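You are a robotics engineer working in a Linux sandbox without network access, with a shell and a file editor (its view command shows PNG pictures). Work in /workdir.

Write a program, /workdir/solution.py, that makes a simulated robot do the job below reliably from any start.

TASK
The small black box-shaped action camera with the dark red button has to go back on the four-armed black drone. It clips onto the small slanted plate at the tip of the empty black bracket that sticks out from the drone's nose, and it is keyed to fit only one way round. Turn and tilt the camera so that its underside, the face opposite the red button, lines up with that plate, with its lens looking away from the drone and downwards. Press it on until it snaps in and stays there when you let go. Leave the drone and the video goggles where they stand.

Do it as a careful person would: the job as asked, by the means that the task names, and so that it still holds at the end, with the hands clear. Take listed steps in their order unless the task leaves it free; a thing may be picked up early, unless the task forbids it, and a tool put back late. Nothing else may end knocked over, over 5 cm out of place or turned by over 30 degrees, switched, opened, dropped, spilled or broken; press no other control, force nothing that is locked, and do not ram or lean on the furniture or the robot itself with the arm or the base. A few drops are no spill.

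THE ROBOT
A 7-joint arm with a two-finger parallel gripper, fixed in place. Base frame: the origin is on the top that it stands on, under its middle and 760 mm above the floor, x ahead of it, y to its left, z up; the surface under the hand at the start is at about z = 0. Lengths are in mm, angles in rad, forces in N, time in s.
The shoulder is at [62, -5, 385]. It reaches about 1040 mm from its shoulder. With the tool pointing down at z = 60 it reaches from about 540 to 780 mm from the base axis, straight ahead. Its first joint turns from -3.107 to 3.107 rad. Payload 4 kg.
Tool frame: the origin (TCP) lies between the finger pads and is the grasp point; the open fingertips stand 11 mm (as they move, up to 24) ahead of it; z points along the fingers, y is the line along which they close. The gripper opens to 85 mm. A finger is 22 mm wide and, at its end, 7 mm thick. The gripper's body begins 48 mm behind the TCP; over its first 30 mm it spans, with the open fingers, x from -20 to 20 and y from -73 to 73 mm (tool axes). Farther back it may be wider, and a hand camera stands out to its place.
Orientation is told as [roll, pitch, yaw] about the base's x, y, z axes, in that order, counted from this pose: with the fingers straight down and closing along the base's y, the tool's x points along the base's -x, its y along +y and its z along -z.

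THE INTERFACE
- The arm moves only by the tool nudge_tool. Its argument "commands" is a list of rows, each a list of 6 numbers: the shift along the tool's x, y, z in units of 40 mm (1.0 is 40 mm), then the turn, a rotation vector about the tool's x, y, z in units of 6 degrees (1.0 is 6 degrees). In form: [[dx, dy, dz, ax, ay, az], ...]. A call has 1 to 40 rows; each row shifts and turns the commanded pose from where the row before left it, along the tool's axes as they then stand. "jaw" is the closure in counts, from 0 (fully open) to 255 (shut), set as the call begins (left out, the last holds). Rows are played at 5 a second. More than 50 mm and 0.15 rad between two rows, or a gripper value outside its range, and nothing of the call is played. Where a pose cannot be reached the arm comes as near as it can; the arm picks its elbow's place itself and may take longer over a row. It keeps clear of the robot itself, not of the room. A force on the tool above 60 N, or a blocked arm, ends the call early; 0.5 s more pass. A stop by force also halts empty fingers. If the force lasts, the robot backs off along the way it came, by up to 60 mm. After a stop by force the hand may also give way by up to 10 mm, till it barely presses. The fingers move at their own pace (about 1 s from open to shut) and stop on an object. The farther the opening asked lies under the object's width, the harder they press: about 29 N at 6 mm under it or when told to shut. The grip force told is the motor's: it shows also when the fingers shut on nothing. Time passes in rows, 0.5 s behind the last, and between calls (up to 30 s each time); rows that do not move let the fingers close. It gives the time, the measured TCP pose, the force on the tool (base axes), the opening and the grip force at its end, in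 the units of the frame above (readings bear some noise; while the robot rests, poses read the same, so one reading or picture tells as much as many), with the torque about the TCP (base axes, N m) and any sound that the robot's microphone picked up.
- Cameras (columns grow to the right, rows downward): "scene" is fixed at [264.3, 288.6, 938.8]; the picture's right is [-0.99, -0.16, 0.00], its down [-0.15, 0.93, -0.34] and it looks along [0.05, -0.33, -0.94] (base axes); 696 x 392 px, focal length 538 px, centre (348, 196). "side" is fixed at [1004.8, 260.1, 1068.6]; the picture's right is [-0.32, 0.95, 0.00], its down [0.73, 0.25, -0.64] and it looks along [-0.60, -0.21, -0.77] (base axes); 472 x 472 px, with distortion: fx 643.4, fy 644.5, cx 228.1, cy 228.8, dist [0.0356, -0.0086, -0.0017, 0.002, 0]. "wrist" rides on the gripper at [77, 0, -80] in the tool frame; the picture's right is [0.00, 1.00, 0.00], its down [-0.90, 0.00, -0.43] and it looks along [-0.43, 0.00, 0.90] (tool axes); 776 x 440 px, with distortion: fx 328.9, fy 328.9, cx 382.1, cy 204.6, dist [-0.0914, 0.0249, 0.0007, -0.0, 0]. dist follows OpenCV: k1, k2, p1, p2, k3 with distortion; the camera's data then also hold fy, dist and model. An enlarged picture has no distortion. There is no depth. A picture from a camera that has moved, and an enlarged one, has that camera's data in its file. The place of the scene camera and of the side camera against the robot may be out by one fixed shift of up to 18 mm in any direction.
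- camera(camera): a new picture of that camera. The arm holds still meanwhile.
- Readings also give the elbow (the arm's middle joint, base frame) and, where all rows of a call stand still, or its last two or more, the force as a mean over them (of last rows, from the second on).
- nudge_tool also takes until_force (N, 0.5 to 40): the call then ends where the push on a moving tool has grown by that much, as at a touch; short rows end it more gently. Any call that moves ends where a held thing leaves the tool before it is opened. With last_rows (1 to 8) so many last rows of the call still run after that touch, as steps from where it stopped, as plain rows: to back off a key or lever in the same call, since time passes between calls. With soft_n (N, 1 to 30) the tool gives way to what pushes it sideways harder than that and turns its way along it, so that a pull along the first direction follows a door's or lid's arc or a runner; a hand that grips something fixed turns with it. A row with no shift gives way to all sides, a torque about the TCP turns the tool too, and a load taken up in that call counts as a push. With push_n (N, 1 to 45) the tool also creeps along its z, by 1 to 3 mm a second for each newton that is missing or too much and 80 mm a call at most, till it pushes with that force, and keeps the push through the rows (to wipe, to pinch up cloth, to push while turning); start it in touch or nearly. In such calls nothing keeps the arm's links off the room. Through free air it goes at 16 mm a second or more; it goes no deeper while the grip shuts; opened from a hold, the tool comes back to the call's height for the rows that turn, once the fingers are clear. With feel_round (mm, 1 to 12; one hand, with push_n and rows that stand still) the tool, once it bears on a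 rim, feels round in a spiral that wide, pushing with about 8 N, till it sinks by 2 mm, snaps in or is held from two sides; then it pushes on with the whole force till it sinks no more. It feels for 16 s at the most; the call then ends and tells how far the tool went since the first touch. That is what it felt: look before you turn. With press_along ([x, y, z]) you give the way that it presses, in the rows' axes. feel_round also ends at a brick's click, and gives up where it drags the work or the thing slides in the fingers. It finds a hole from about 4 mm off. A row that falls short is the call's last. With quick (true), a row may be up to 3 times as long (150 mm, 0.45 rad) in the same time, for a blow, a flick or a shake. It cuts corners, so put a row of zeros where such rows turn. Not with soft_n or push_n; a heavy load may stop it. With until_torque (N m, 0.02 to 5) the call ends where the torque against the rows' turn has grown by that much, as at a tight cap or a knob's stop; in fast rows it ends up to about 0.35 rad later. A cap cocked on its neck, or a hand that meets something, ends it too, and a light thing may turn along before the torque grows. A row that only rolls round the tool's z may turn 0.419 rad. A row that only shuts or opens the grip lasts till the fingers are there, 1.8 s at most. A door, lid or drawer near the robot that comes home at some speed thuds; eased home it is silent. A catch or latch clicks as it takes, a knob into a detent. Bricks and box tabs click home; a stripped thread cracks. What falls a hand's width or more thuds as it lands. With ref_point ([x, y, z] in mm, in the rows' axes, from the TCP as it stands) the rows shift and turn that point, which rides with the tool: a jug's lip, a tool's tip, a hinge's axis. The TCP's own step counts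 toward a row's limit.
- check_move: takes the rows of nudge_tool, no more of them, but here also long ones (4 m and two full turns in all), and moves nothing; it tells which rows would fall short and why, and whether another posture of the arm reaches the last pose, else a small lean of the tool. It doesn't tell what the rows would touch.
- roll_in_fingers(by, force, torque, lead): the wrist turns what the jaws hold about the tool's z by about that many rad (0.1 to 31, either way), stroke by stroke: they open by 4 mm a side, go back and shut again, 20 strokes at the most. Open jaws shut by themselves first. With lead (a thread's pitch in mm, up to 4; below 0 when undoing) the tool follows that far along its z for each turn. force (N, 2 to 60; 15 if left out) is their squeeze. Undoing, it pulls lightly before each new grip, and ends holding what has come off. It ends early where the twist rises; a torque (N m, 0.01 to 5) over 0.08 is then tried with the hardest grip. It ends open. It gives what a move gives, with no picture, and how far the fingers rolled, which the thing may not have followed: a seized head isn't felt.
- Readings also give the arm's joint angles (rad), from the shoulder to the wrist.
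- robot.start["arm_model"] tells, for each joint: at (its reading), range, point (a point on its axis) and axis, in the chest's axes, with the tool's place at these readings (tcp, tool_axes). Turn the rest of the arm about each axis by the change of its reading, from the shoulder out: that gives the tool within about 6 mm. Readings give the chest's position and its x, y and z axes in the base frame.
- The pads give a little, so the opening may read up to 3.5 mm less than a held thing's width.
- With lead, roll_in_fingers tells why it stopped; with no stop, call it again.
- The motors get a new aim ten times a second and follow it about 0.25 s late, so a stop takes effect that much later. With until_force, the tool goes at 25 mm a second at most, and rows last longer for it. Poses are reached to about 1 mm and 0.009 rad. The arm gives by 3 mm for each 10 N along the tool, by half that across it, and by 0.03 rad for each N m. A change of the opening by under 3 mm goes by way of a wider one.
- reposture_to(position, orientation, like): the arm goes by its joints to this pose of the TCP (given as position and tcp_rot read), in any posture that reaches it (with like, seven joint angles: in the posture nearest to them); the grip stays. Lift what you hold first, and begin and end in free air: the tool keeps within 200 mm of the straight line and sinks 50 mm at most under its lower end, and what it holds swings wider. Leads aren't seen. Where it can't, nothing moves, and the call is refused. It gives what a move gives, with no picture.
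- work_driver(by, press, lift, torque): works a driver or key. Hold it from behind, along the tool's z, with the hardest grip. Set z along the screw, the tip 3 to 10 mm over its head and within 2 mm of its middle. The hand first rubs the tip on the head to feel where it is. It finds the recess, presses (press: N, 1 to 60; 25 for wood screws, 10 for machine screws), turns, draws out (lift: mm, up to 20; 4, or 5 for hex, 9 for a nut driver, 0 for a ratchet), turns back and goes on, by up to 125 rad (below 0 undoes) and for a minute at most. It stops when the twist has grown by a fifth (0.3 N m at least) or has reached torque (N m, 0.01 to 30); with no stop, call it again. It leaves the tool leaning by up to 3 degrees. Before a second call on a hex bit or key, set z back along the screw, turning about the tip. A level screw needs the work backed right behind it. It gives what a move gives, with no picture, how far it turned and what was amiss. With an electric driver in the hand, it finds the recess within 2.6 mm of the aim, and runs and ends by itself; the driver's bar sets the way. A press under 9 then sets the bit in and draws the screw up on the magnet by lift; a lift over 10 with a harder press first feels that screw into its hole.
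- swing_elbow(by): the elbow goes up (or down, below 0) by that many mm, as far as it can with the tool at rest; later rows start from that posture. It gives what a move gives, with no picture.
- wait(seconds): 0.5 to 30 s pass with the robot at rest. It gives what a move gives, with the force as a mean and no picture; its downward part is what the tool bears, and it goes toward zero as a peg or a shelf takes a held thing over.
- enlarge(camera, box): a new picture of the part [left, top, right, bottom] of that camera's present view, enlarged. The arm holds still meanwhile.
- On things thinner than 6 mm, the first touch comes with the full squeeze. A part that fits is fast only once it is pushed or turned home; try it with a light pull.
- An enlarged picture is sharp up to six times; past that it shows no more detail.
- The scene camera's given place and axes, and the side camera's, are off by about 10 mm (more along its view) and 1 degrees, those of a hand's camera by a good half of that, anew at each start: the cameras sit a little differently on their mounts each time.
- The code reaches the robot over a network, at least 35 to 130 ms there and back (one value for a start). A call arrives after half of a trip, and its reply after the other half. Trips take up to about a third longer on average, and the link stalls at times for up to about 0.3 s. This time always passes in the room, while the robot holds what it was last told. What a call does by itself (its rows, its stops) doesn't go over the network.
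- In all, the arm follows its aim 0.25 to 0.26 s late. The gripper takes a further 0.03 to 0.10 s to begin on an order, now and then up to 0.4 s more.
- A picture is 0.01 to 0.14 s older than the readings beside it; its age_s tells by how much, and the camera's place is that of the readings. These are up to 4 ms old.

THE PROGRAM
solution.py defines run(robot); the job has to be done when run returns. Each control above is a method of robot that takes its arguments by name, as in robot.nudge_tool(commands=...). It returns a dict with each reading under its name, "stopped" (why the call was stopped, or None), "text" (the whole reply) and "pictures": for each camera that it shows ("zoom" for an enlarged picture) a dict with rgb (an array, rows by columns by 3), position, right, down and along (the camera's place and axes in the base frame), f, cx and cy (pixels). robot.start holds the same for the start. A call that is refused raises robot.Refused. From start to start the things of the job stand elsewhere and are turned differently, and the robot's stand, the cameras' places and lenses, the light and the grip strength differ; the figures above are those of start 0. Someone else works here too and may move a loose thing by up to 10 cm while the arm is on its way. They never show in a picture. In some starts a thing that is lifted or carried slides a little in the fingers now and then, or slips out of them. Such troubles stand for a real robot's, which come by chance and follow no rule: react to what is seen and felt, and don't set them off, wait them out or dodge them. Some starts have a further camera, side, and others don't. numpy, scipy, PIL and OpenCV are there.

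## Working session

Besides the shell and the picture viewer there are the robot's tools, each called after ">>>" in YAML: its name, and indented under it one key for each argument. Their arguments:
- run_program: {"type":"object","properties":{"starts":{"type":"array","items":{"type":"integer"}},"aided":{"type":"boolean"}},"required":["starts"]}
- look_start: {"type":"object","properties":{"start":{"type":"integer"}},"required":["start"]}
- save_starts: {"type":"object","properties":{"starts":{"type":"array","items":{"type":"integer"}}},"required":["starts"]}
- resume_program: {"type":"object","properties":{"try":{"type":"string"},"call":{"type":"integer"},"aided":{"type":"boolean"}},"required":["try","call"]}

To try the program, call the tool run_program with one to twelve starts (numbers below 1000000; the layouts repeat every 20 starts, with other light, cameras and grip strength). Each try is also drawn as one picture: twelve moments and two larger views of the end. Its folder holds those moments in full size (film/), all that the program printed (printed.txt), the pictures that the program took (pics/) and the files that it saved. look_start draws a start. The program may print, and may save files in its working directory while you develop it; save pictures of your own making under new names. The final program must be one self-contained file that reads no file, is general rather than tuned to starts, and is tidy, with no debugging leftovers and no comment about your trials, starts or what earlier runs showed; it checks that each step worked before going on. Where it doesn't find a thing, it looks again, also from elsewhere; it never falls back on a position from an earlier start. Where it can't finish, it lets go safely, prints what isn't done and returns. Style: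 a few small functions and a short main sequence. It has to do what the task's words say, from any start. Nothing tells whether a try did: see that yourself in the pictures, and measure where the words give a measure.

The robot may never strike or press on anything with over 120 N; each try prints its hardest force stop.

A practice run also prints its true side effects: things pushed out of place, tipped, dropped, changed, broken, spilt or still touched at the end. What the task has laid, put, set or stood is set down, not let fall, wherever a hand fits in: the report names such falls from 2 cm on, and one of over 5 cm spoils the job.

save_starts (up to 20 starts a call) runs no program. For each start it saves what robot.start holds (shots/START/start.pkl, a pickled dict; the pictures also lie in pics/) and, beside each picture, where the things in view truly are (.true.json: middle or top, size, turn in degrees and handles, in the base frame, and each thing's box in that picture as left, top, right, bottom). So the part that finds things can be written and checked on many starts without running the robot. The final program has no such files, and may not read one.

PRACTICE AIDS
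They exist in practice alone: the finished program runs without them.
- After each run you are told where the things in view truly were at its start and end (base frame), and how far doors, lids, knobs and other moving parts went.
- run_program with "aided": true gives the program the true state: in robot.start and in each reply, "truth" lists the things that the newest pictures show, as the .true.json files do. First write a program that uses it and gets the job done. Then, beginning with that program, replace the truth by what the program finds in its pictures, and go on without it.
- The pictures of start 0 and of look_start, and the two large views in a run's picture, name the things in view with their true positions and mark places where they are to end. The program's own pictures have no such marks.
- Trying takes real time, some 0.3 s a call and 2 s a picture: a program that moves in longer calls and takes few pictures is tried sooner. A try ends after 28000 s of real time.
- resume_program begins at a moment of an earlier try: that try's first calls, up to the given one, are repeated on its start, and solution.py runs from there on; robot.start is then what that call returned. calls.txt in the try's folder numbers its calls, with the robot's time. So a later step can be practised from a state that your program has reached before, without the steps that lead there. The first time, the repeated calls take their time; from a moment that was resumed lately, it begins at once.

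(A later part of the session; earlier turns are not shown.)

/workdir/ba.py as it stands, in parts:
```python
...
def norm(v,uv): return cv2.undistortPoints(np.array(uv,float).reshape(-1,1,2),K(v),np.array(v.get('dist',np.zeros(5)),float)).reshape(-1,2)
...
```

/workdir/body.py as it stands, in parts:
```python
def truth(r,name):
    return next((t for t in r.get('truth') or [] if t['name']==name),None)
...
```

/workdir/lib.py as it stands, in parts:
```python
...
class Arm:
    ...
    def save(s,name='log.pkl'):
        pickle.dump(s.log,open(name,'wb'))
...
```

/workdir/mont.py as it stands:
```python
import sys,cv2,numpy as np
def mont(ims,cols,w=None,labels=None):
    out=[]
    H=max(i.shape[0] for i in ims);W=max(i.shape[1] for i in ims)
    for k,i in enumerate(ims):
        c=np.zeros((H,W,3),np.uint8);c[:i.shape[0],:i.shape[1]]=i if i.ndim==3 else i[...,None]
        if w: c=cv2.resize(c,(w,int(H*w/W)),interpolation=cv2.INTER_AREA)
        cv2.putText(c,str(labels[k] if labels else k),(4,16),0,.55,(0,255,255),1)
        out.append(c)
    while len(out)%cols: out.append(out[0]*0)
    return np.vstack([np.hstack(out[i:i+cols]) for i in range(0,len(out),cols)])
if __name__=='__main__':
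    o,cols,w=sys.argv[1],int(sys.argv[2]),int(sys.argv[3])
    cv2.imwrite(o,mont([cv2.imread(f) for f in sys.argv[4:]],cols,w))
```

View /workdir/view/a.png

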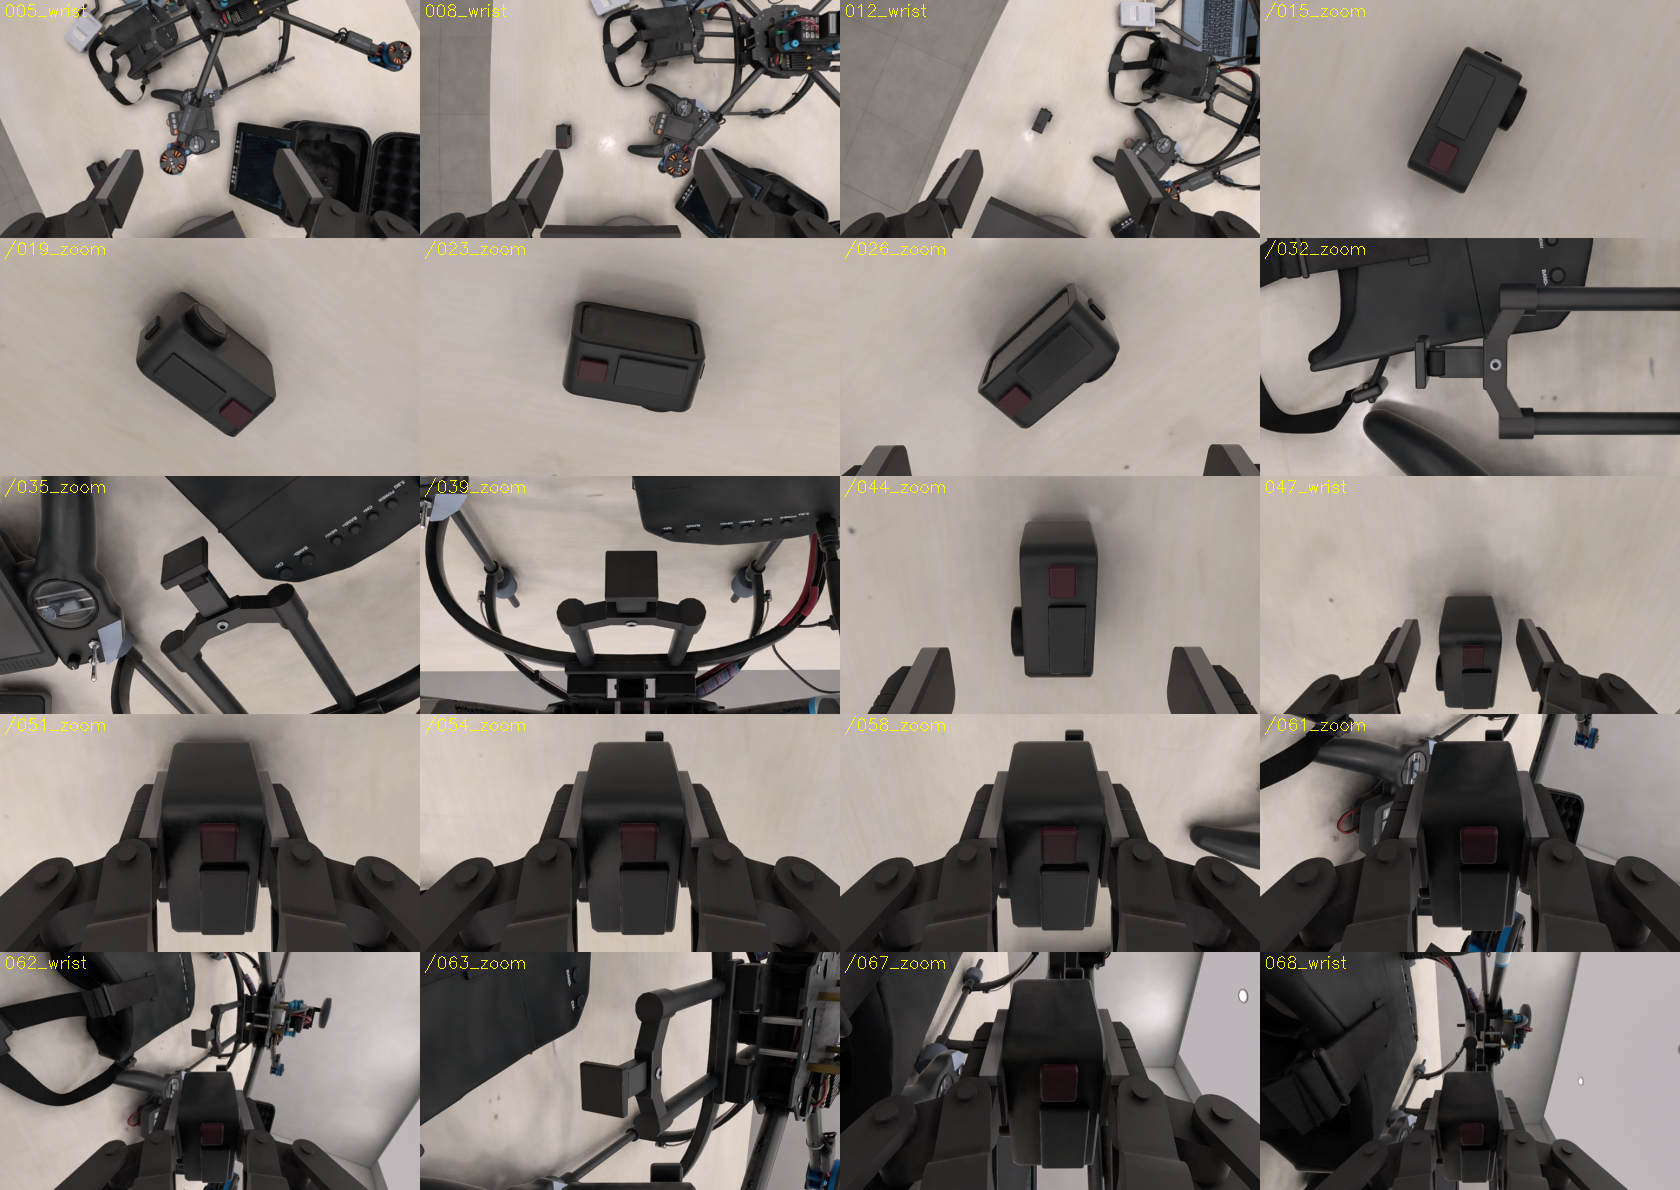

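```bash
cd /workdir; mkdir -p src; cat > src/10_geom.py <<'E'
import itertools

import cv2
import numpy as np
from scipy import ndimage
from scipy.spatial.transform import Rotation


# ---------------------------------------------------------------- frames and shapes

def frame(shift=(0, 0, 0), turn=(0, 0, 0)):
    """The 4 x 4 pose with this origin (mm) and rotation vector (degrees)."""
    pose = np.eye(4)
    pose[:3, :3] = Rotation.from_rotvec(turn, degrees=True).as_matrix()
    pose[:3, 3] = shift
    return pose


def axes_frame(origin, x, y, z):
    return np.vstack([np.column_stack([x, y, z, origin]), [0, 0, 0, 1]]).astype(float)


def place(pose, points):
    return np.asarray(points, float) @ pose[:3, :3].T + pose[:3, 3]


def gap(a, b):
    """Distance (mm) and angle (degrees) between two poses."""
    turn = Rotation.from_matrix(a[:3, :3].T @ b[:3, :3])
    return np.linalg.norm(a[:3, 3] - b[:3, 3]), np.degrees(turn.magnitude())


def bearing(vector):
    return np.degrees(np.arctan2(vector[1], vector[0]))


def block(xs, ys, zs, radius=0.0):
    """Corners of a box whose edges along y are rounded."""
    arc = np.linspace(0, np.pi / 2, 7 if radius else 1)
    return np.array([(x - sx * radius * (1 - np.cos(a)), y, z - sz * radius * (1 - np.sin(a)))
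                     for x, sx in zip(xs, (-1, 1)) for z, sz in zip(zs, (-1, 1))
                     for y in ys for a in arc])


def rod(x, ys, z, radius):
    """Corners of a cylinder along y."""
    return block((x - radius, x + radius), ys, (z - radius, z + radius), radius)

E
cat > src/30_view.py <<'E'

# ---------------------------------------------------------------- pictures

class View:
    """A picture of the hand camera, with the pose it was taken from."""

    def __init__(self, picture, mounting):
        self.picture = picture
        self.told = axes_frame(*(picture[k] for k in ("position", "right", "down", "along")))
        self.mounting = mounting        # the camera's true pose, counted from the told one
        self.rgb = cv2.GaussianBlur(picture["rgb"].astype(np.float32), (0, 0), 0.8)
        self.grey = self.rgb.mean(2)
        white = np.median(self.rgb[self.grey >= np.percentile(self.grey, 85)], axis=0)
        red, green, blue = np.moveaxis(self.rgb / white, 2, 0)
        self.light = self.grey / white.mean()
        self.unred = -2 * (red - green) / (red + green + blue + 0.1)

    @property
    def pose(self):
        return self.told @ self.mounting

    def project(self, points, pose=None):
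        local = place(np.linalg.inv(self.pose if pose is None else pose), points)
        flat = local[..., :2] / np.maximum(local[..., 2:], 1)
        k1, k2 = self.picture.get("dist", (0, 0))[:2]
        r2 = (flat ** 2).sum(-1, keepdims=True)
        centre = self.picture["cx"], self.picture["cy"]
        return flat * (1 + k1 * r2 + k2 * r2 ** 2) * self.picture["f"] + centre

    def mm_per_pixel(self, point):
        return max(place(np.linalg.inv(self.pose), point)[2], 1) / self.picture["f"]


def sample(image, pixels):
    """The image at these (column, row) places; NaN outside it."""
    return ndimage.map_coordinates(image, [pixels[..., 1], pixels[..., 0]], order=1, cval=np.nan)


def outline(view, parts, pose):
    """Points on the silhouette of convex parts, and the outward normals in the picture."""
    spacing = 1.0 / view.mm_per_pixel(pose[:3, 3])
    hulls, rims = [], []
    for part in parts:
        pixels = view.project(place(pose, part))
        ring = cv2.convexHull(pixels.astype(np.float32), returnPoints=False).ravel()
        hulls.append(pixels[ring].astype(np.float32))
        ring = np.append(ring, ring[0])
        sides = np.diff(pixels[ring], axis=0)
        lengths = np.linalg.norm(sides, axis=1) + 1e-9
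        ends = np.r_[0, np.cumsum(lengths)]
        at = np.linspace(0, ends[-1], int(np.clip(ends[-1] / spacing, 4, 400)), endpoint=False)
        side = np.searchsorted(ends, at, "right") - 1
        points = np.column_stack([np.interp(at, ends, part[ring, k]) for k in range(3)])
        rims.append((points, (sides / lengths[:, None])[side, ::-1] * (1, -1)))
    kept = []
    for own, (points, normals) in zip(hulls, rims):
        beside = view.project(place(pose, points)) + normals * spacing
        free = [all(hull is own or cv2.pointPolygonTest(hull, tuple(p), False) < 0 for hull in hulls)
                for p in beside]
        kept.append(np.hstack([points, normals])[free])
    return np.hsplit(np.vstack(kept), [3])


def find_edges(view, channel, parts, pose, reach):
    """Match the silhouette to rising edges of a channel within `reach` mm of it."""
    points, normals = outline(view, parts, pose)
    scale = view.mm_per_pixel(pose[:3, 3])
    pixels = view.project(place(pose, points))
    steps = np.arange(-int(reach / scale) - 3, int(reach / scale) + 4)
    profile = sample(getattr(view, channel), pixels[:, None] + steps[:, None] * normals[:, None])
    rise = np.nan_to_num(profile[:, 2:] - profile[:, :-2])
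    peak = 1 + (rise * np.exp(-0.5 * (steps[1:-1] * scale / reach) ** 2))[:, 1:-1].argmax(1)
    before, top, after = (rise[np.arange(len(rise)), peak + k] for k in (-1, 0, 1))
    shift = steps[1 + peak] + np.clip((after - before) / (2 * (2 * top - before - after) + 1e-9), -1, 1)
    found = top > EDGE_CONTRAST
    return points, normals, pixels + shift[:, None] * normals, found


def fit(views, model, pose, slack, reach, mounting_slack=(0, 0)):
    """Move `pose` till the model's silhouettes lie on the pictures' edges.

    `slack` tells how far the pose may be off along and about its own axes, `mounting_slack`
    the same for the hand camera's mounting, which is then refined too. Returns the pose,
    the mounting and, for each view and layer of the model, the share of matched outline.
    """
    sigma = np.r_[slack, np.repeat(mounting_slack, 3)].astype(float)
    free = np.flatnonzero(sigma)
    start, mounting, x = pose, views[0].mounting, np.zeros(len(free))

    def unpack(x):
        full = np.zeros(12)
        full[free] = x * sigma[free]
        return start @ frame(full[:3], full[3:6]), mounting @ frame(full[6:9], full[9:])

    def misses(x):
        pose, hand = unpack(x)
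        return [((view.project(place(pose, points), view.told @ hand) - edges) * normals).sum(1)
                * view.mm_per_pixel(start[:3, 3]) + 1e3 * ~found
                for view, (points, normals, edges, found) in matches]

    for width in np.repeat(np.geomspace(reach, 0.8, 5), 2):
        pose, hand = unpack(x)
        moved = [copy.copy(view) for view in views]
        for view in moved:
            view.mounting = hand
        matches = [(view, find_edges(view, channel, parts, pose, width))
                   for view in moved for channel, parts in model]
        for _ in range(2):
            miss = np.concatenate(misses(x))
            slope = np.column_stack([np.concatenate(misses(x + 1e-3 * e)) - miss
                                     for e in np.eye(len(x))]) * 1e3
            weighted = slope.T / (1 + (2.5 * miss / width) ** 2) ** 2
            x = x - np.linalg.solve(weighted @ slope + np.eye(len(x)), weighted @ miss + x)
    shares = [np.mean(np.abs(miss) < 0.5) for miss in misses(x)]
    return *unpack(x), np.reshape(shares, (len(views), -1))

E
sed -i '1i import copy' src/10_geom.py
cat > src/20_model.py <<'E'

EDGE_CONTRAST = 0.04

# The action camera. Origin: middle of the underside; z to the red button, -y along the lens.
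BODY = np.vstack([block((-32.3, 32.3), (-14.0, 14.0), (0, 44), 7),
                  block((-31.2, 31.2), (-15.2, 15.2), (1.1, 42.9), 6)])
LENS = rod(15.5, (-21.3, -15), 25.5, 11.7)
HATCH = block((-8.7, 24.5), (-4.5, 11), (44, 45.8))
BUTTON = block((-26.6, -13), (-4.3, 7), (44, 46.4))
POWER = block((32, 35), (-3.5, 6.3), (18.5, 30))
CAMERA = [("light", [BODY, LENS, HATCH, BUTTON, POWER]), ("unred", [BUTTON])]
E
cat > dev.py <<'E'
import glob,pickle,numpy as np,cv2,time
np.set_printoptions(precision=2,suppress=True,linewidth=170)
for f in sorted(glob.glob('/workdir/src/*.py')): exec(compile(open(f).read(),f,'exec'))
from mont import mont
def load(run,mounting=None):
    V=[]
    for r,last in pickle.load(open(f'/workdir/runs/{run}/log.pkl','rb')):
        for n,p in r['pictures'].items():
            if n not in('wrist','zoom'): continue
            v=View(p,np.eye(4) if mounting is None else mounting);v.last=last;v.truth={t['name']:t for t in r.get('truth') or []};V.append(v)
    return V
def vec(T): return np.r_[T[:3,3],Rotation.from_matrix(T[:3,:3]).as_rotvec(degrees=True)]
def draw(v,model,pose,g=.7):
    im=(255*(v.picture['rgb'][...,::-1]/255.)**g).astype(np.uint8).copy()
    for ch,parts in model:
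        p,n,e,f=find_edges(v,ch,parts,pose,.8);uv=v.project(place(pose,p))
        ok=f&(np.linalg.norm(uv-e,axis=1)*v.mm_per_pixel(pose[:3,3])<.5)
        for q,o in zip(uv,ok): cv2.circle(im,tuple((q*16).astype(int)),20,(0,255,0) if o else (0,0,255),-1,cv2.LINE_AA,4)
    return im
E
cat > t1.py <<'E'
from dev import *
for run in('008_start0','008_start4','008_start8'):
    V=load(run);c=np.array(V[3].truth['action camera']['centre'])
    t=time.time()
    T,H,s=fit(V[3:7],CAMERA,frame([c[0]+3,c[1],0],[0,0,5]),[20,20,5,2,2,20],12,(6,1))
    print(run,vec(T),vec(H),s.T,time.time()-t)
    for v in V: v.mounting=H
    np.save(run+'.npy',H)
    T2,_,s=fit(V[10:11],CAMERA,T,[20,20,0,0,0,20],5);print('   pregrasp',vec(T2),s)
cv2.imwrite('view/a.png',mont([draw(v,CAMERA,T)[40:400,180:600] for v in V[3:7]],4))
E
python3 t1.py
```

```text
008_start0 [349.8  178.68  -0.42  -0.12   0.3    0.86] [ 5.46 -1.31  8.55  0.32 -0.06 -0.56] [[0.97 0.86 0.93 0.83]
 [0.71 0.25 0.37 0.19]] 0.5667061805725098
   pregrasp [349.38 178.66  -0.42  -0.12   0.3    0.7 ] [[0.89 0.25]]
008_start4 [300.23 178.85   0.24  -0.01  -0.01   0.95] [-3.36 -2.25  6.   -0.08  0.37 -0.68] [[0.99 0.89 0.83 0.88]
 [0.68 0.44 0.37 0.33]] 0.5629217624664307
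   pregrasp [299.73 178.27   0.24  -0.01  -0.01   0.86] [[0.81 0.29]]
008_start8 [349.68 177.56  -0.18  -0.52  -0.06   0.34] [-1.41 -0.62  6.44  0.15  0.14 -0.02] [[0.98 0.84 0.88 0.91]
 [0.66 0.21 0.63 0.34]] 0.5608799457550049
   pregrasp [349.77 177.16  -0.17  -0.52  -0.06   0.25] [[0.82 0.08]]
```

View /workdir/view/a.png

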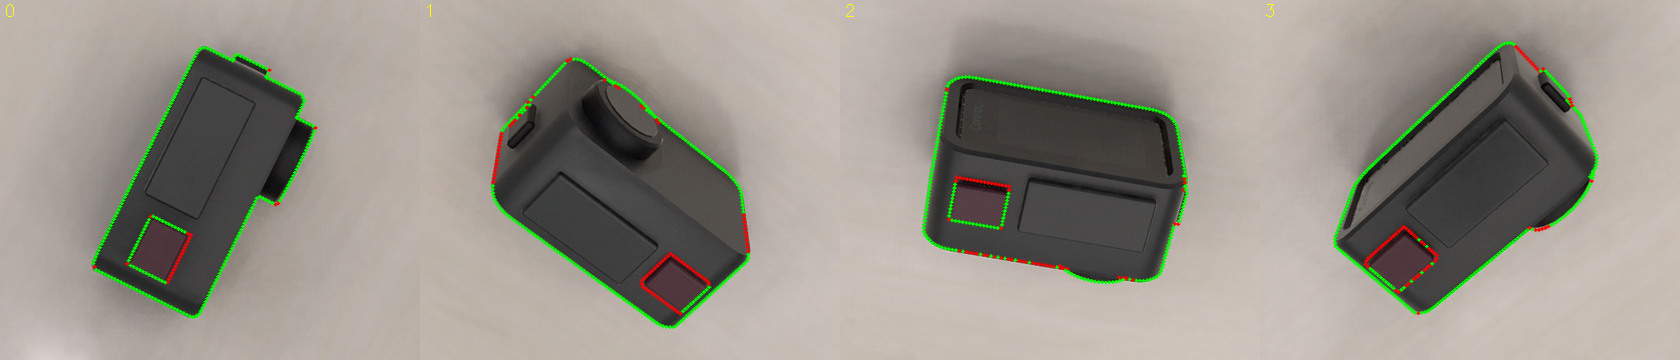

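```bash
cd /workdir; cat > shape.py <<'E'
from dev import *
from scipy.optimize import least_squares
def sdist(pix,E):
    ring=cv2.convexHull(pix.astype(np.float32),returnPoints=False).ravel();a=pix[ring];d=np.roll(a,-1,0)-a
    L=np.linalg.norm(d,axis=1);k=L>1e-3;a=a[k];n=(d[k]/L[k,None])[:,::-1]*(1,-1)
    return ((E[:,None]-a)*n).sum(2).max(1)
def refine(build,P,sets,slack,reaches=(1.5,1,.7),hs=(6,1),fixed=()):
    names=[k for k in P if k not in fixed]
    for reach in reaches:
        model=build(**P);M=[]
        for si,S in enumerate(sets):
            for v in S['views']:
                v.mounting=S['H']
                for li,(ch,parts) in enumerate(model):
                    p,n,e,f=find_edges(v,ch,parts,S['T'],reach);uv=v.project(place(S['T'],p))
                    if not len(p): continue
                    own=np.array([np.abs(sdist(v.project(place(S['T'],q)),uv)) for q in parts]).argmin(0)
                    for k in range(len(parts)):
                        if (f&(own==k)).any(): M.append((si,v,li,k,e[f&(own==k)],v.mm_per_pixel(S['T'][:3,3])))
        sg=np.r_[slack,np.repeat(hs,3)].astype(float);n0=len(names);fr=np.flatnonzero(sg);m=len(fr)
        def un(x):
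            Q=dict(P);Q.update({k:P[k]+x[i] for i,k in enumerate(names)});o=[]
            for si,S in enumerate(sets):
                d=np.zeros(12);d[fr]=x[n0+m*si:n0+m*si+m]*sg[fr];o.append((S['T']@frame(d[:3],d[3:6]),S['H']@frame(d[6:9],d[9:])))
            return Q,o
        def res(x):
            Q,o=un(x);mod=build(**Q)
            return np.concatenate([sdist(v.project(place(o[si][0],mod[li][1][k]),v.told@o[si][1]),e)*s for si,v,li,k,e,s in M]+[x*.2])
        r=least_squares(res,np.zeros(n0+m*len(sets)),loss='cauchy',f_scale=reach/4,max_nfev=8,diff_step=None,jac=lambda x:(lambda r0:np.array([(res(x+1e-2*e)-r0)*1e2 for e in np.eye(len(x))]).T)(res(x)))
        P,o=un(r.x)
        for S,(T,H) in zip(sets,o): S['T'],S['H']=T,H
        print('median',np.median(np.abs(r.fun)).round(3),len(r.fun))
    print({k:round(float(v),2) for k,v in P.items()})
    for S in sets: print(vec(S['T']),vec(S['H']))
    return P
E
cat > t2.py <<'E'
from shape import *
def build(L,D,Hh,r,cy,cx,z0,lx,lz,lr,ly,hx0,hx1,hy0,hy1,hz,bx0,bx1,by0,by1,bz,bz0,px,py0,py1,pz0,pz1):
    B=np.vstack([block((-L,L),(-D+cy,D-cy),(z0,Hh),r),block((-L+cx,L-cx),(-D,D),(z0+cx,Hh-cx),r-cx)])
    BU=block((bx0,bx1),(by0,by1),(bz0,bz))
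    return [('light',[B,rod(lx,(ly,-15),lz,lr),block((hx0,hx1),(hy0,hy1),(43,hz)),BU,block((32,px),(py0,py1),(pz0,pz1))]),('unred',[BU])]
P=dict(L=32.3,D=15.2,Hh=44,r=7,cy=1.2,cx=1.1,z0=0,lx=15.5,lz=25.5,lr=11.7,ly=-21.3,hx0=-8.7,hx1=24.5,hy0=-4.5,hy1=11,hz=45.8,bx0=-26.6,bx1=-13,by0=-4.3,by1=7,bz=46.4,bz0=44.5,px=35,py0=-3.5,py1=6.3,pz0=18.5,pz1=30)
sets=[]
for run in('008_start0','008_start4','008_start8'):
    V=load(run);c=np.array(V[3].truth['action camera']['centre'])
    sets.append(dict(views=V[3:7]+V[10:11],T=frame([c[0],178.5,0]),H=np.load(run+'.npy')))
h=np.load('h1.npy');sets.append(dict(views=load('003_start1')[1:12:2],T=frame([350,178.5,0]),H=frame(h[:3],np.degrees(h[3:]))))
for S in sets:
    for v in S['views']: v.mounting=S['H']
    S['T'],S['H'],_=fit(S['views'],build(**P),S['T'],[3,3,0,0,0,0],4,(6,1))
P=refine(build,P,sets,[3,3,0,0,0,0],fixed=('hx0','hx1','hy0'))
pickle.dump([S['H'] for S in sets],open('H.pkl','wb'))
E
time python3 t2.py
```

```text
median 0.095 6229
median 0.083 6245
median 0.075 6239
{'L': 32.88, 'D': 15.48, 'Hh': 43.84, 'r': 7.99, 'cy': 1.19, 'cx': 0.91, 'z0': 0.08, 'lx': 16.05, 'lz': 25.11, 'lr': 11.65, 'ly': -21.42, 'hx0': -8.7, 'hx1': 24.5, 'hy0': -4.5, 'hy1': 11.09, 'hz': 46.15, 'bx0': -26.76, 'bx1': -13.21, 'by0': -3.85, 'by1': 6.73, 'bz': 46.29, 'bz0': 44.97, 'px': 35.56, 'py0': -3.13, 'py1': 6.13, 'pz0': 17.8, 'pz1': 28.84}
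[350.01 178.78   0.     0.     0.     0.  ] [ 6.1  -1.72  4.75  0.24 -0.16  0.15]
[300.33 178.75   0.     0.     0.     0.  ] [-2.48 -2.71  3.22 -0.14  0.27  0.08]
[349.63 177.67   0.     0.     0.     0.  ] [-1.11 -0.64  3.56  0.15  0.11  0.18]
[349.95 178.26   0.     0.     0.     0.  ] [ 0.22 -1.09 -7.01 -0.44 -0.27 -0.  ]
real	0m30.369s
user	0m31.541s
sys	0m0.932s
```

```bash
cd /workdir; cat > t3.py <<'E'
from shape import *
def build(pw,pt,pz0,pz1,nw,nz0,nz1,yw,y0,y1,yz0,yz1,sx,sr,sy0,sy1,tr,tz,ax,ay0,ay1,az0,az1,cy,cz,cr):
    parts=[block((-pw,pw),(-pt,0),(pz0,pz1),.8),block((-nw,nw),(y0,-pt),(nz0,nz1)),block((-yw,yw),(y1,y0),(yz0,yz1))]
    for s in(-1,1):
        parts+=[rod(s*sx,(sy1,sy0),tz,sr),rod(s*sx,(-125,sy1),tz,tr),
          np.array([(s*x,y,z) for x,y in((yw,y0-.5),(yw-2,y1),(ax,ay0),(ax,ay1)) for z in(az0,az1)])]
    a=np.linspace(0,2*np.pi,16,endpoint=False)
    return [('light',parts),('dark',[np.c_[cr*np.cos(a),cy+cr*np.sin(a),cz+0*a]])]
View.dark=property(lambda s:-s.light)
P=dict(pw=10.8,pt=4.5,pz0=-10.8,pz1=10.8,nw=6.7,nz0=-4,nz1=5,yw=11,y0=-30,y1=-41,yz0=-4,yz1=8.5,sx=27.5,sr=6.8,sy0=-38,sy1=-55,tr=5,tz=2,ax=24,ay0=-37,ay1=-49,az0=-3.5,az1=8,cy=-35.3,cz=9.3,cr=2.8)
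H=pickle.load(open('H.pkl','rb'));sets=[]
for run,h in zip(('008_start0','008_start4','008_start8'),H):
    V=load(run,h);c=np.array(V[8].truth['camera tilt mount']['centre'])
    sets.append(dict(views=V[7:10]+V[17:18],T=frame([c[0]+.2,-106,144.7]),H=h))
sets.append(dict(views=load('003_start1',H[3])[13::2],T=frame([557.2,-106,144.7]),H=H[3]))
for S in sets:
    S['T'],_,s=fit(S['views'],build(**P),S['T'],[3,3,3,0,0,0],3);print(vec(S['T']),s.T)
P=refine(build,P,sets,[3,3,3,0,0,0],reaches=(2.5,1.5,1,.7),hs=(2,.3),fixed=('pz0',))
S=sets[2]
for v in S['views']: v.mounting=S['H']
cv2.imwrite('view/a.png',mont([draw(v,build(**P),S['T']) for v in S['views']],2))
E
time python3 t3.py
```

```text
[ 557.6  -105.2   144.21    0.      0.      0.  ] [[0.24 0.4  0.46 0.42]
 [0.65 0.43 0.9  0.82]]
[ 507.57 -104.99  144.14    0.      0.      0.  ] [[0.23 0.32 0.46 0.34]
 [0.53 0.57 1.   0.73]]
[ 556.61 -106.22  144.36    0.      0.      0.  ] [[0.24 0.31 0.47 0.43]
 [0.59 1.   0.9  0.64]]
[ 556.97 -105.72  144.4     0.      0.      0.  ] [[0.19 0.28 0.39 0.46 0.37 0.3  0.44]
 [0.59 0.53 0.67 0.9  0.5  0.9  0.44]]
median 0.108 5882
median 0.075 6036
median 0.065 5967
median 0.06 5934
{'pw': 10.74, 'pt': 4.06, 'pz0': -10.8, 'pz1': 10.6, 'nw': 6.8, 'nz0': -1.54, 'nz1': 5.14, 'yw': 11.69, 'y0': -30.63, 'y1': -40.7, 'yz0': -1.01, 'yz1': 8.41, 'sx': 28.87, 'sr': 7.26, 'sy0': -37.48, 'sy1': -53.37, 'tr': 5.3, 'tz': 2.8, 'ax': 23.3, 'ay0': -37.77, 'ay1': -47.83, 'az0': -0.89, 'az1': 8.36, 'cy': -35.6, 'cz': 9.45, 'cr': 2.58}
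[ 557.41 -105.54  144.11    0.      0.      0.  ] [ 5.11 -1.07  6.67  0.4   0.08  0.21]
[ 507.53 -105.33  144.03    0.      0.      0.  ] [-2.75 -2.09  5.5   0.01  0.33  0.07]
[ 556.41 -106.26  144.32    0.      0.      0.  ] [-1.39 -0.76  5.22  0.12  0.13  0.17]
[ 557.29 -106.02  144.15    0.      0.      0.  ] [ 0.96 -0.63 -5.52 -0.31 -0.39  0.06]
real	1m47.106s
user	1m46.666s
sys	0m1.043s
```

View /workdir/view/a.png

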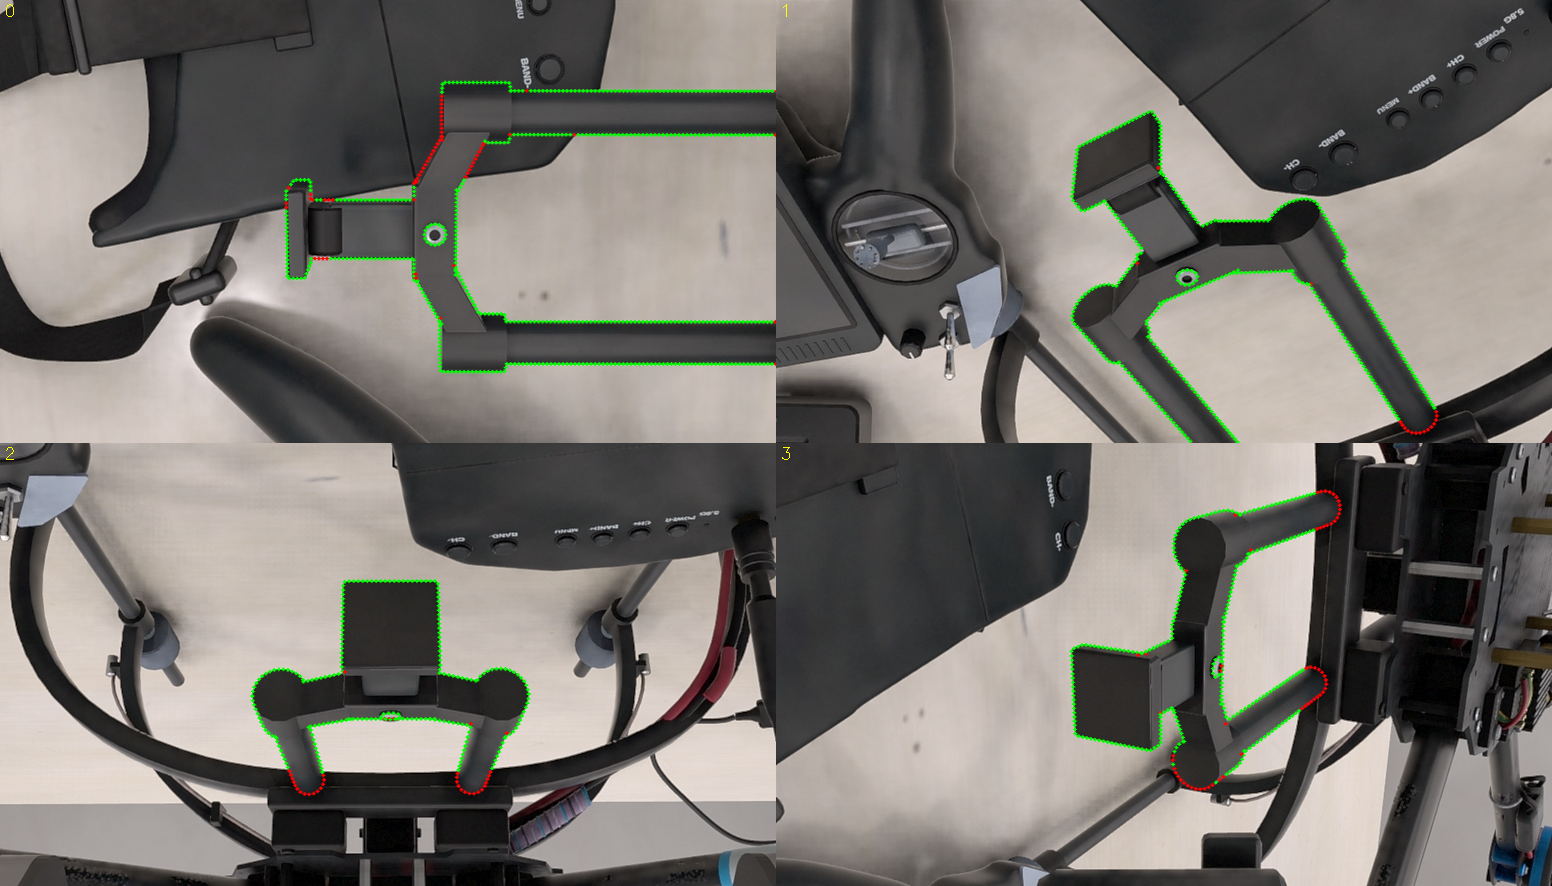

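```bash
cd /workdir; cat > src/20_model.py <<'E'

EDGE_CONTRAST = 0.04

# The action camera. Origin: middle of the underside; z to the red button, -y along the lens.
BODY = np.vstack([block((-33, 33), (-14.3, 14.3), (0, 44), 8),
                  block((-32, 32), (-15.5, 15.5), (1, 43), 7)])
LENS = rod(16, (-21.5, -15), 25.1, 11.6)
HATCH = block((-8.7, 24.5), (-4.5, 11.1), (43, 46.1))
POWER_KEY = block((32, 35.5), (-3.1, 6.1), (17.8, 28.8))
BUTTON = block((-26.8, -13.2), (-3.9, 6.7), (45, 46.3))
CAMERA = [("light", [BODY, LENS, HATCH, POWER_KEY, BUTTON]), ("unred", [BUTTON])]

# The drone's bracket. Origin: middle of the plate's face; y out of the drone's nose, z up.
PLATE = block((-10.7, 10.7), (-4.1, 0), (-10.7, 10.7), 0.8)
YOKE = [block((-6.8, 6.8), (-30.6, -4.1), (-1.5, 5.1)), block((-11.7, 11.7), (-40.7, -30.6), (-1, 8.4))]
for side in (-1, 1):
    YOKE += [rod(28.9 * side, (-53.4, -37.5), 2.8, 7.2), rod(28.9 * side, (-120, -53.4), 2.8, 5.3),
             np.array([(x * side, y, z) for z in (-0.9, 8.4)
                       for x, y in ((11.7, -31.1), (9.7, -40.7), (23.3, -37.8), (23.3, -47.8))])]
SCREW = rod(0, (9.4, 9.5), 35.6, 2.6)[:, [0, 2, 1]] * (1, -1, 1)
BRACKET = [("light", [PLATE, *YOKE]), ("dark", [SCREW])]
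PLATE_HEIGHT = 144.5

# The open gripper as the hand camera sees it, in the tool frame.
GRIPPER = [np.vstack([block((-15, 15), (38 * s, 58 * s), (0, 16)), block((-24, 24), (30 * s, 80 * s), (-55, -25))])
           for s in (-1, 1)] + [block((-24, 24), (-60, 60), (-60, -44))]
E
python3 - <<'E'
s=open('/workdir/src/30_view.py').read()
s=s.replace("        self.unred =","        self.dark = -self.light\n        self.unred =")
open('/workdir/src/30_view.py','w').write(s)
E
cat > src/40_spot.py <<'E'

def floor_plan(view, height):
    """The picture laid onto a level plane: 0 for dark, 1 for light, NaN where it isn't seen."""
    shade = np.clip((view.light - 0.3) / 0.3, 0, 1)
    for part in GRIPPER:
        hull = cv2.convexHull(view.project(place(view.tool, part), view.told).astype(np.int32))
        cv2.fillConvexPoly(shade, hull, np.nan)
    x, y = np.meshgrid(PLAN, PLAN)
    return sample(shade, view.project(np.stack([x, y, np.full_like(x, height)], -1)))


def spot(views, inside, outside, height, yaws, count):
    """The likeliest places of a dark shape on lighter ground, best first, as (score, pose)."""
    plans = np.array([floor_plan(view, height) for view in views])
    seen = np.isfinite(plans).sum(0)
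    plan = np.where(seen, np.nansum(plans, 0) / np.maximum(seen, 1), 0.3).astype(np.float32)
    kernel = (outside / outside.sum() - 1.5 * inside / inside.sum()).astype(np.float32)
    middle = (len(kernel) // 2,) * 2
    scores = np.array([cv2.filter2D(plan, -1, cv2.warpAffine(
        kernel, cv2.getRotationMatrix2D(middle, -yaw, 1), kernel.shape)) for yaw in yaws])
    best = scores.max(0)
    peaks = np.argwhere(best == ndimage.maximum_filter(best, 15))
    peaks = peaks[np.argsort(-best[tuple(peaks.T)])[:count]]
    return [(best[i, j], frame((PLAN[j], PLAN[i], height), (0, 0, yaws[scores[:, i, j].argmax()])))
            for i, j in peaks]


def spot_camera(views):
    radius = CELL * np.hypot(*np.mgrid[-30:31, -30:31])
    return spot(views, radius < 15, (radius > 46) & (radius < 60), 22, [0], 5)


def spot_bracket(views):
    inside = np.zeros((131, 131), np.uint8)
    for part in (PLATE, *YOKE):
        cv2.fillConvexPoly(inside, cv2.convexHull(np.int32(16 * (part[:, :2] / CELL + 65))), 1, shift=4)
    away, deep = (ndimage.distance_transform_edt(inside == k) for k in (0, 1))
    outside = (away > 1) & (away < 5)
    outside[:8] = False
    return spot(views, deep > 1, outside, PLATE_HEIGHT + 3, np.arange(0, 360, 4.0), 5)

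CELL=2.0
PLAN=np.arange(-900,900,CELL)
E
cat >> dev.py <<'E'
def tool(r): 
    T=np.eye(4);T[:3,:3]=Rotation.from_euler('xyz',r['tcp_rot']).as_matrix()@np.diag([-1,1,-1.]);T[:3,3]=r['position'];return T
_load=load
def load(*a):
    V=_load(*a)
    for v in V: v.tool=tool(v.last)
    return V
def startview(s):
    d=pickle.load(open(f'/workdir/shots/{s}/start.pkl','rb'));v=View(d['pictures']['wrist'],np.eye(4));v.tool=tool(d);return v
E
cat > t4.py <<'E'
from dev import *
def sh(L): return ' '.join(f'{s:.2f}({T[0,3]:.0f},{T[1,3]:.0f},{bearing(T[:,0]):.0f})' for s,T in L[:4])
for run in('008_start0','008_start4','008_start8'):
    V=load(run)
    for W in (V[:3],V[:1],V[1:2],V[2:3]):
        t=time.time();print(run,len(W),sh(spot_camera(W)),'|',sh(spot_bracket(W)),round(time.time()-t,1))
for s in (0,3,6,9,10,13,15,16,17):
    print(s,sh(spot_bracket([startview(s)])))
cv2.imwrite('view/a.png',mont([np.uint8(np.nan_to_num(floor_plan(v,147),nan=.5)[200:750,450:900]*255) for v in V[:3]],3))
E
python3 t4.py
```

```text
008_start0 3 1.00(352,182,0) 0.77(578,52,0) 0.73(696,40,0) 0.72(470,-90,0) | 0.48(556,-106,0) 0.47(556,-274,180) 0.32(616,-274,180) 0.25(584,-482,160) 8.9
008_start0 1 0.78(472,-88,0) 0.77(394,-636,0) 0.76(690,56,0) 0.75(564,48,0) | 0.35(632,-8,0) 0.33(558,-270,180) 0.33(558,-142,0) 0.31(552,-114,4) 8.5
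008_start0 1 0.81(410,-392,0) 0.80(308,-24,0) 0.78(572,54,0) 0.77(486,-312,0) | 0.58(556,-272,180) 0.55(556,-104,0) 0.45(516,42,72) 0.35(622,-274,-176) 7.9
008_start0 1 1.00(352,182,0) 0.80(572,58,0) 0.77(696,38,0) 0.69(478,-66,0) | 0.64(554,-106,0) 0.58(554,-276,180) 0.45(504,88,72) 0.39(620,-266,-176) 8.5
008_start4 3 1.00(306,178,0) 0.79(536,46,0) 0.74(420,-94,0) 0.73(362,-394,0) | 0.55(506,-108,0) 0.52(506,-278,180) 0.27(606,-428,-92) 0.26(488,-432,0) 7.9
008_start4 1 0.80(422,-92,0) 0.79(318,-642,0) 0.78(532,40,0) 0.76(642,50,0) | 0.43(506,-278,180) 0.41(506,-118,0) 0.35(492,-396,0) 0.35(590,-10,4) 8.3
008_start4 1 0.81(260,-30,0) 0.80(528,48,0) 0.74(420,-96,0) 0.73(430,-76,0) | 0.60(506,-108,0) 0.56(506,-278,180) 0.42(482,38,72) 0.30(606,-428,-92) 7.7
008_start4 1 1.00(306,178,0) 0.81(526,54,0) 0.69(262,-22,0) 0.65(516,-264,0) | 0.71(508,-108,0) 0.60(508,-276,180) 0.42(470,84,72) 0.34(614,-114,108) 7.0
008_start8 3 1.00(356,176,0) 0.78(582,44,0) 0.74(470,-96,0) 0.73(412,-396,0) | 0.49(556,-110,0) 0.49(556,-278,180) 0.34(622,-276,-176) 0.28(584,-488,160) 7.1
008_start8 1 0.78(472,-92,0) 0.78(586,40,0) 0.77(690,52,0) 0.77(394,-642,0) | 0.37(626,-12,4) 0.36(556,-288,180) 0.36(556,-146,0) 0.34(550,-120,4) 6.3
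008_start8 1 0.84(412,-396,0) 0.81(310,-28,0) 0.79(574,48,0) 0.77(488,-320,0) | 0.57(556,-278,180) 0.55(556,-110,0) 0.45(516,38,72) 0.37(622,-278,-176) 6.2
008_start8 1 1.00(356,176,0) 0.81(576,54,0) 0.74(700,28,0) 0.68(466,-100,0) | 0.67(558,-110,0) 0.59(558,-278,180) 0.44(506,84,72) 0.40(618,-268,180) 7.1
0 0.53(560,-284,180) 0.47(558,-122,0) 0.31(626,-8,0) 0.30(644,-12,-72)
3 0.35(556,-570,180) 0.31(544,-390,8) 0.31(460,-90,68) 0.31(556,-408,0)
6 0.38(552,-282,180) 0.36(552,-122,0) 0.29(608,-182,176) 0.28(502,-470,-124)
9 0.51(548,-274,180) 0.48(548,-114,0) 0.35(614,8,4) 0.33(624,-58,-132)
10 0.53(560,-278,180) 0.50(558,-110,0) 0.35(628,2,4) 0.32(638,-66,-136)
13 0.43(550,-288,180) 0.40(550,-128,0) 0.31(620,-22,0) 0.31(538,-566,176)
15 0.59(516,-270,180) 0.58(516,-108,0) 0.41(472,36,72) 0.36(592,-36,-136)
16 0.59(558,-110,0) 0.53(560,-278,180) 0.44(500,62,72) 0.33(630,-22,-136)
17 0.52(554,-96,0) 0.46(554,-258,180) 0.33(620,26,-80) 0.29(604,-32,-140)
```

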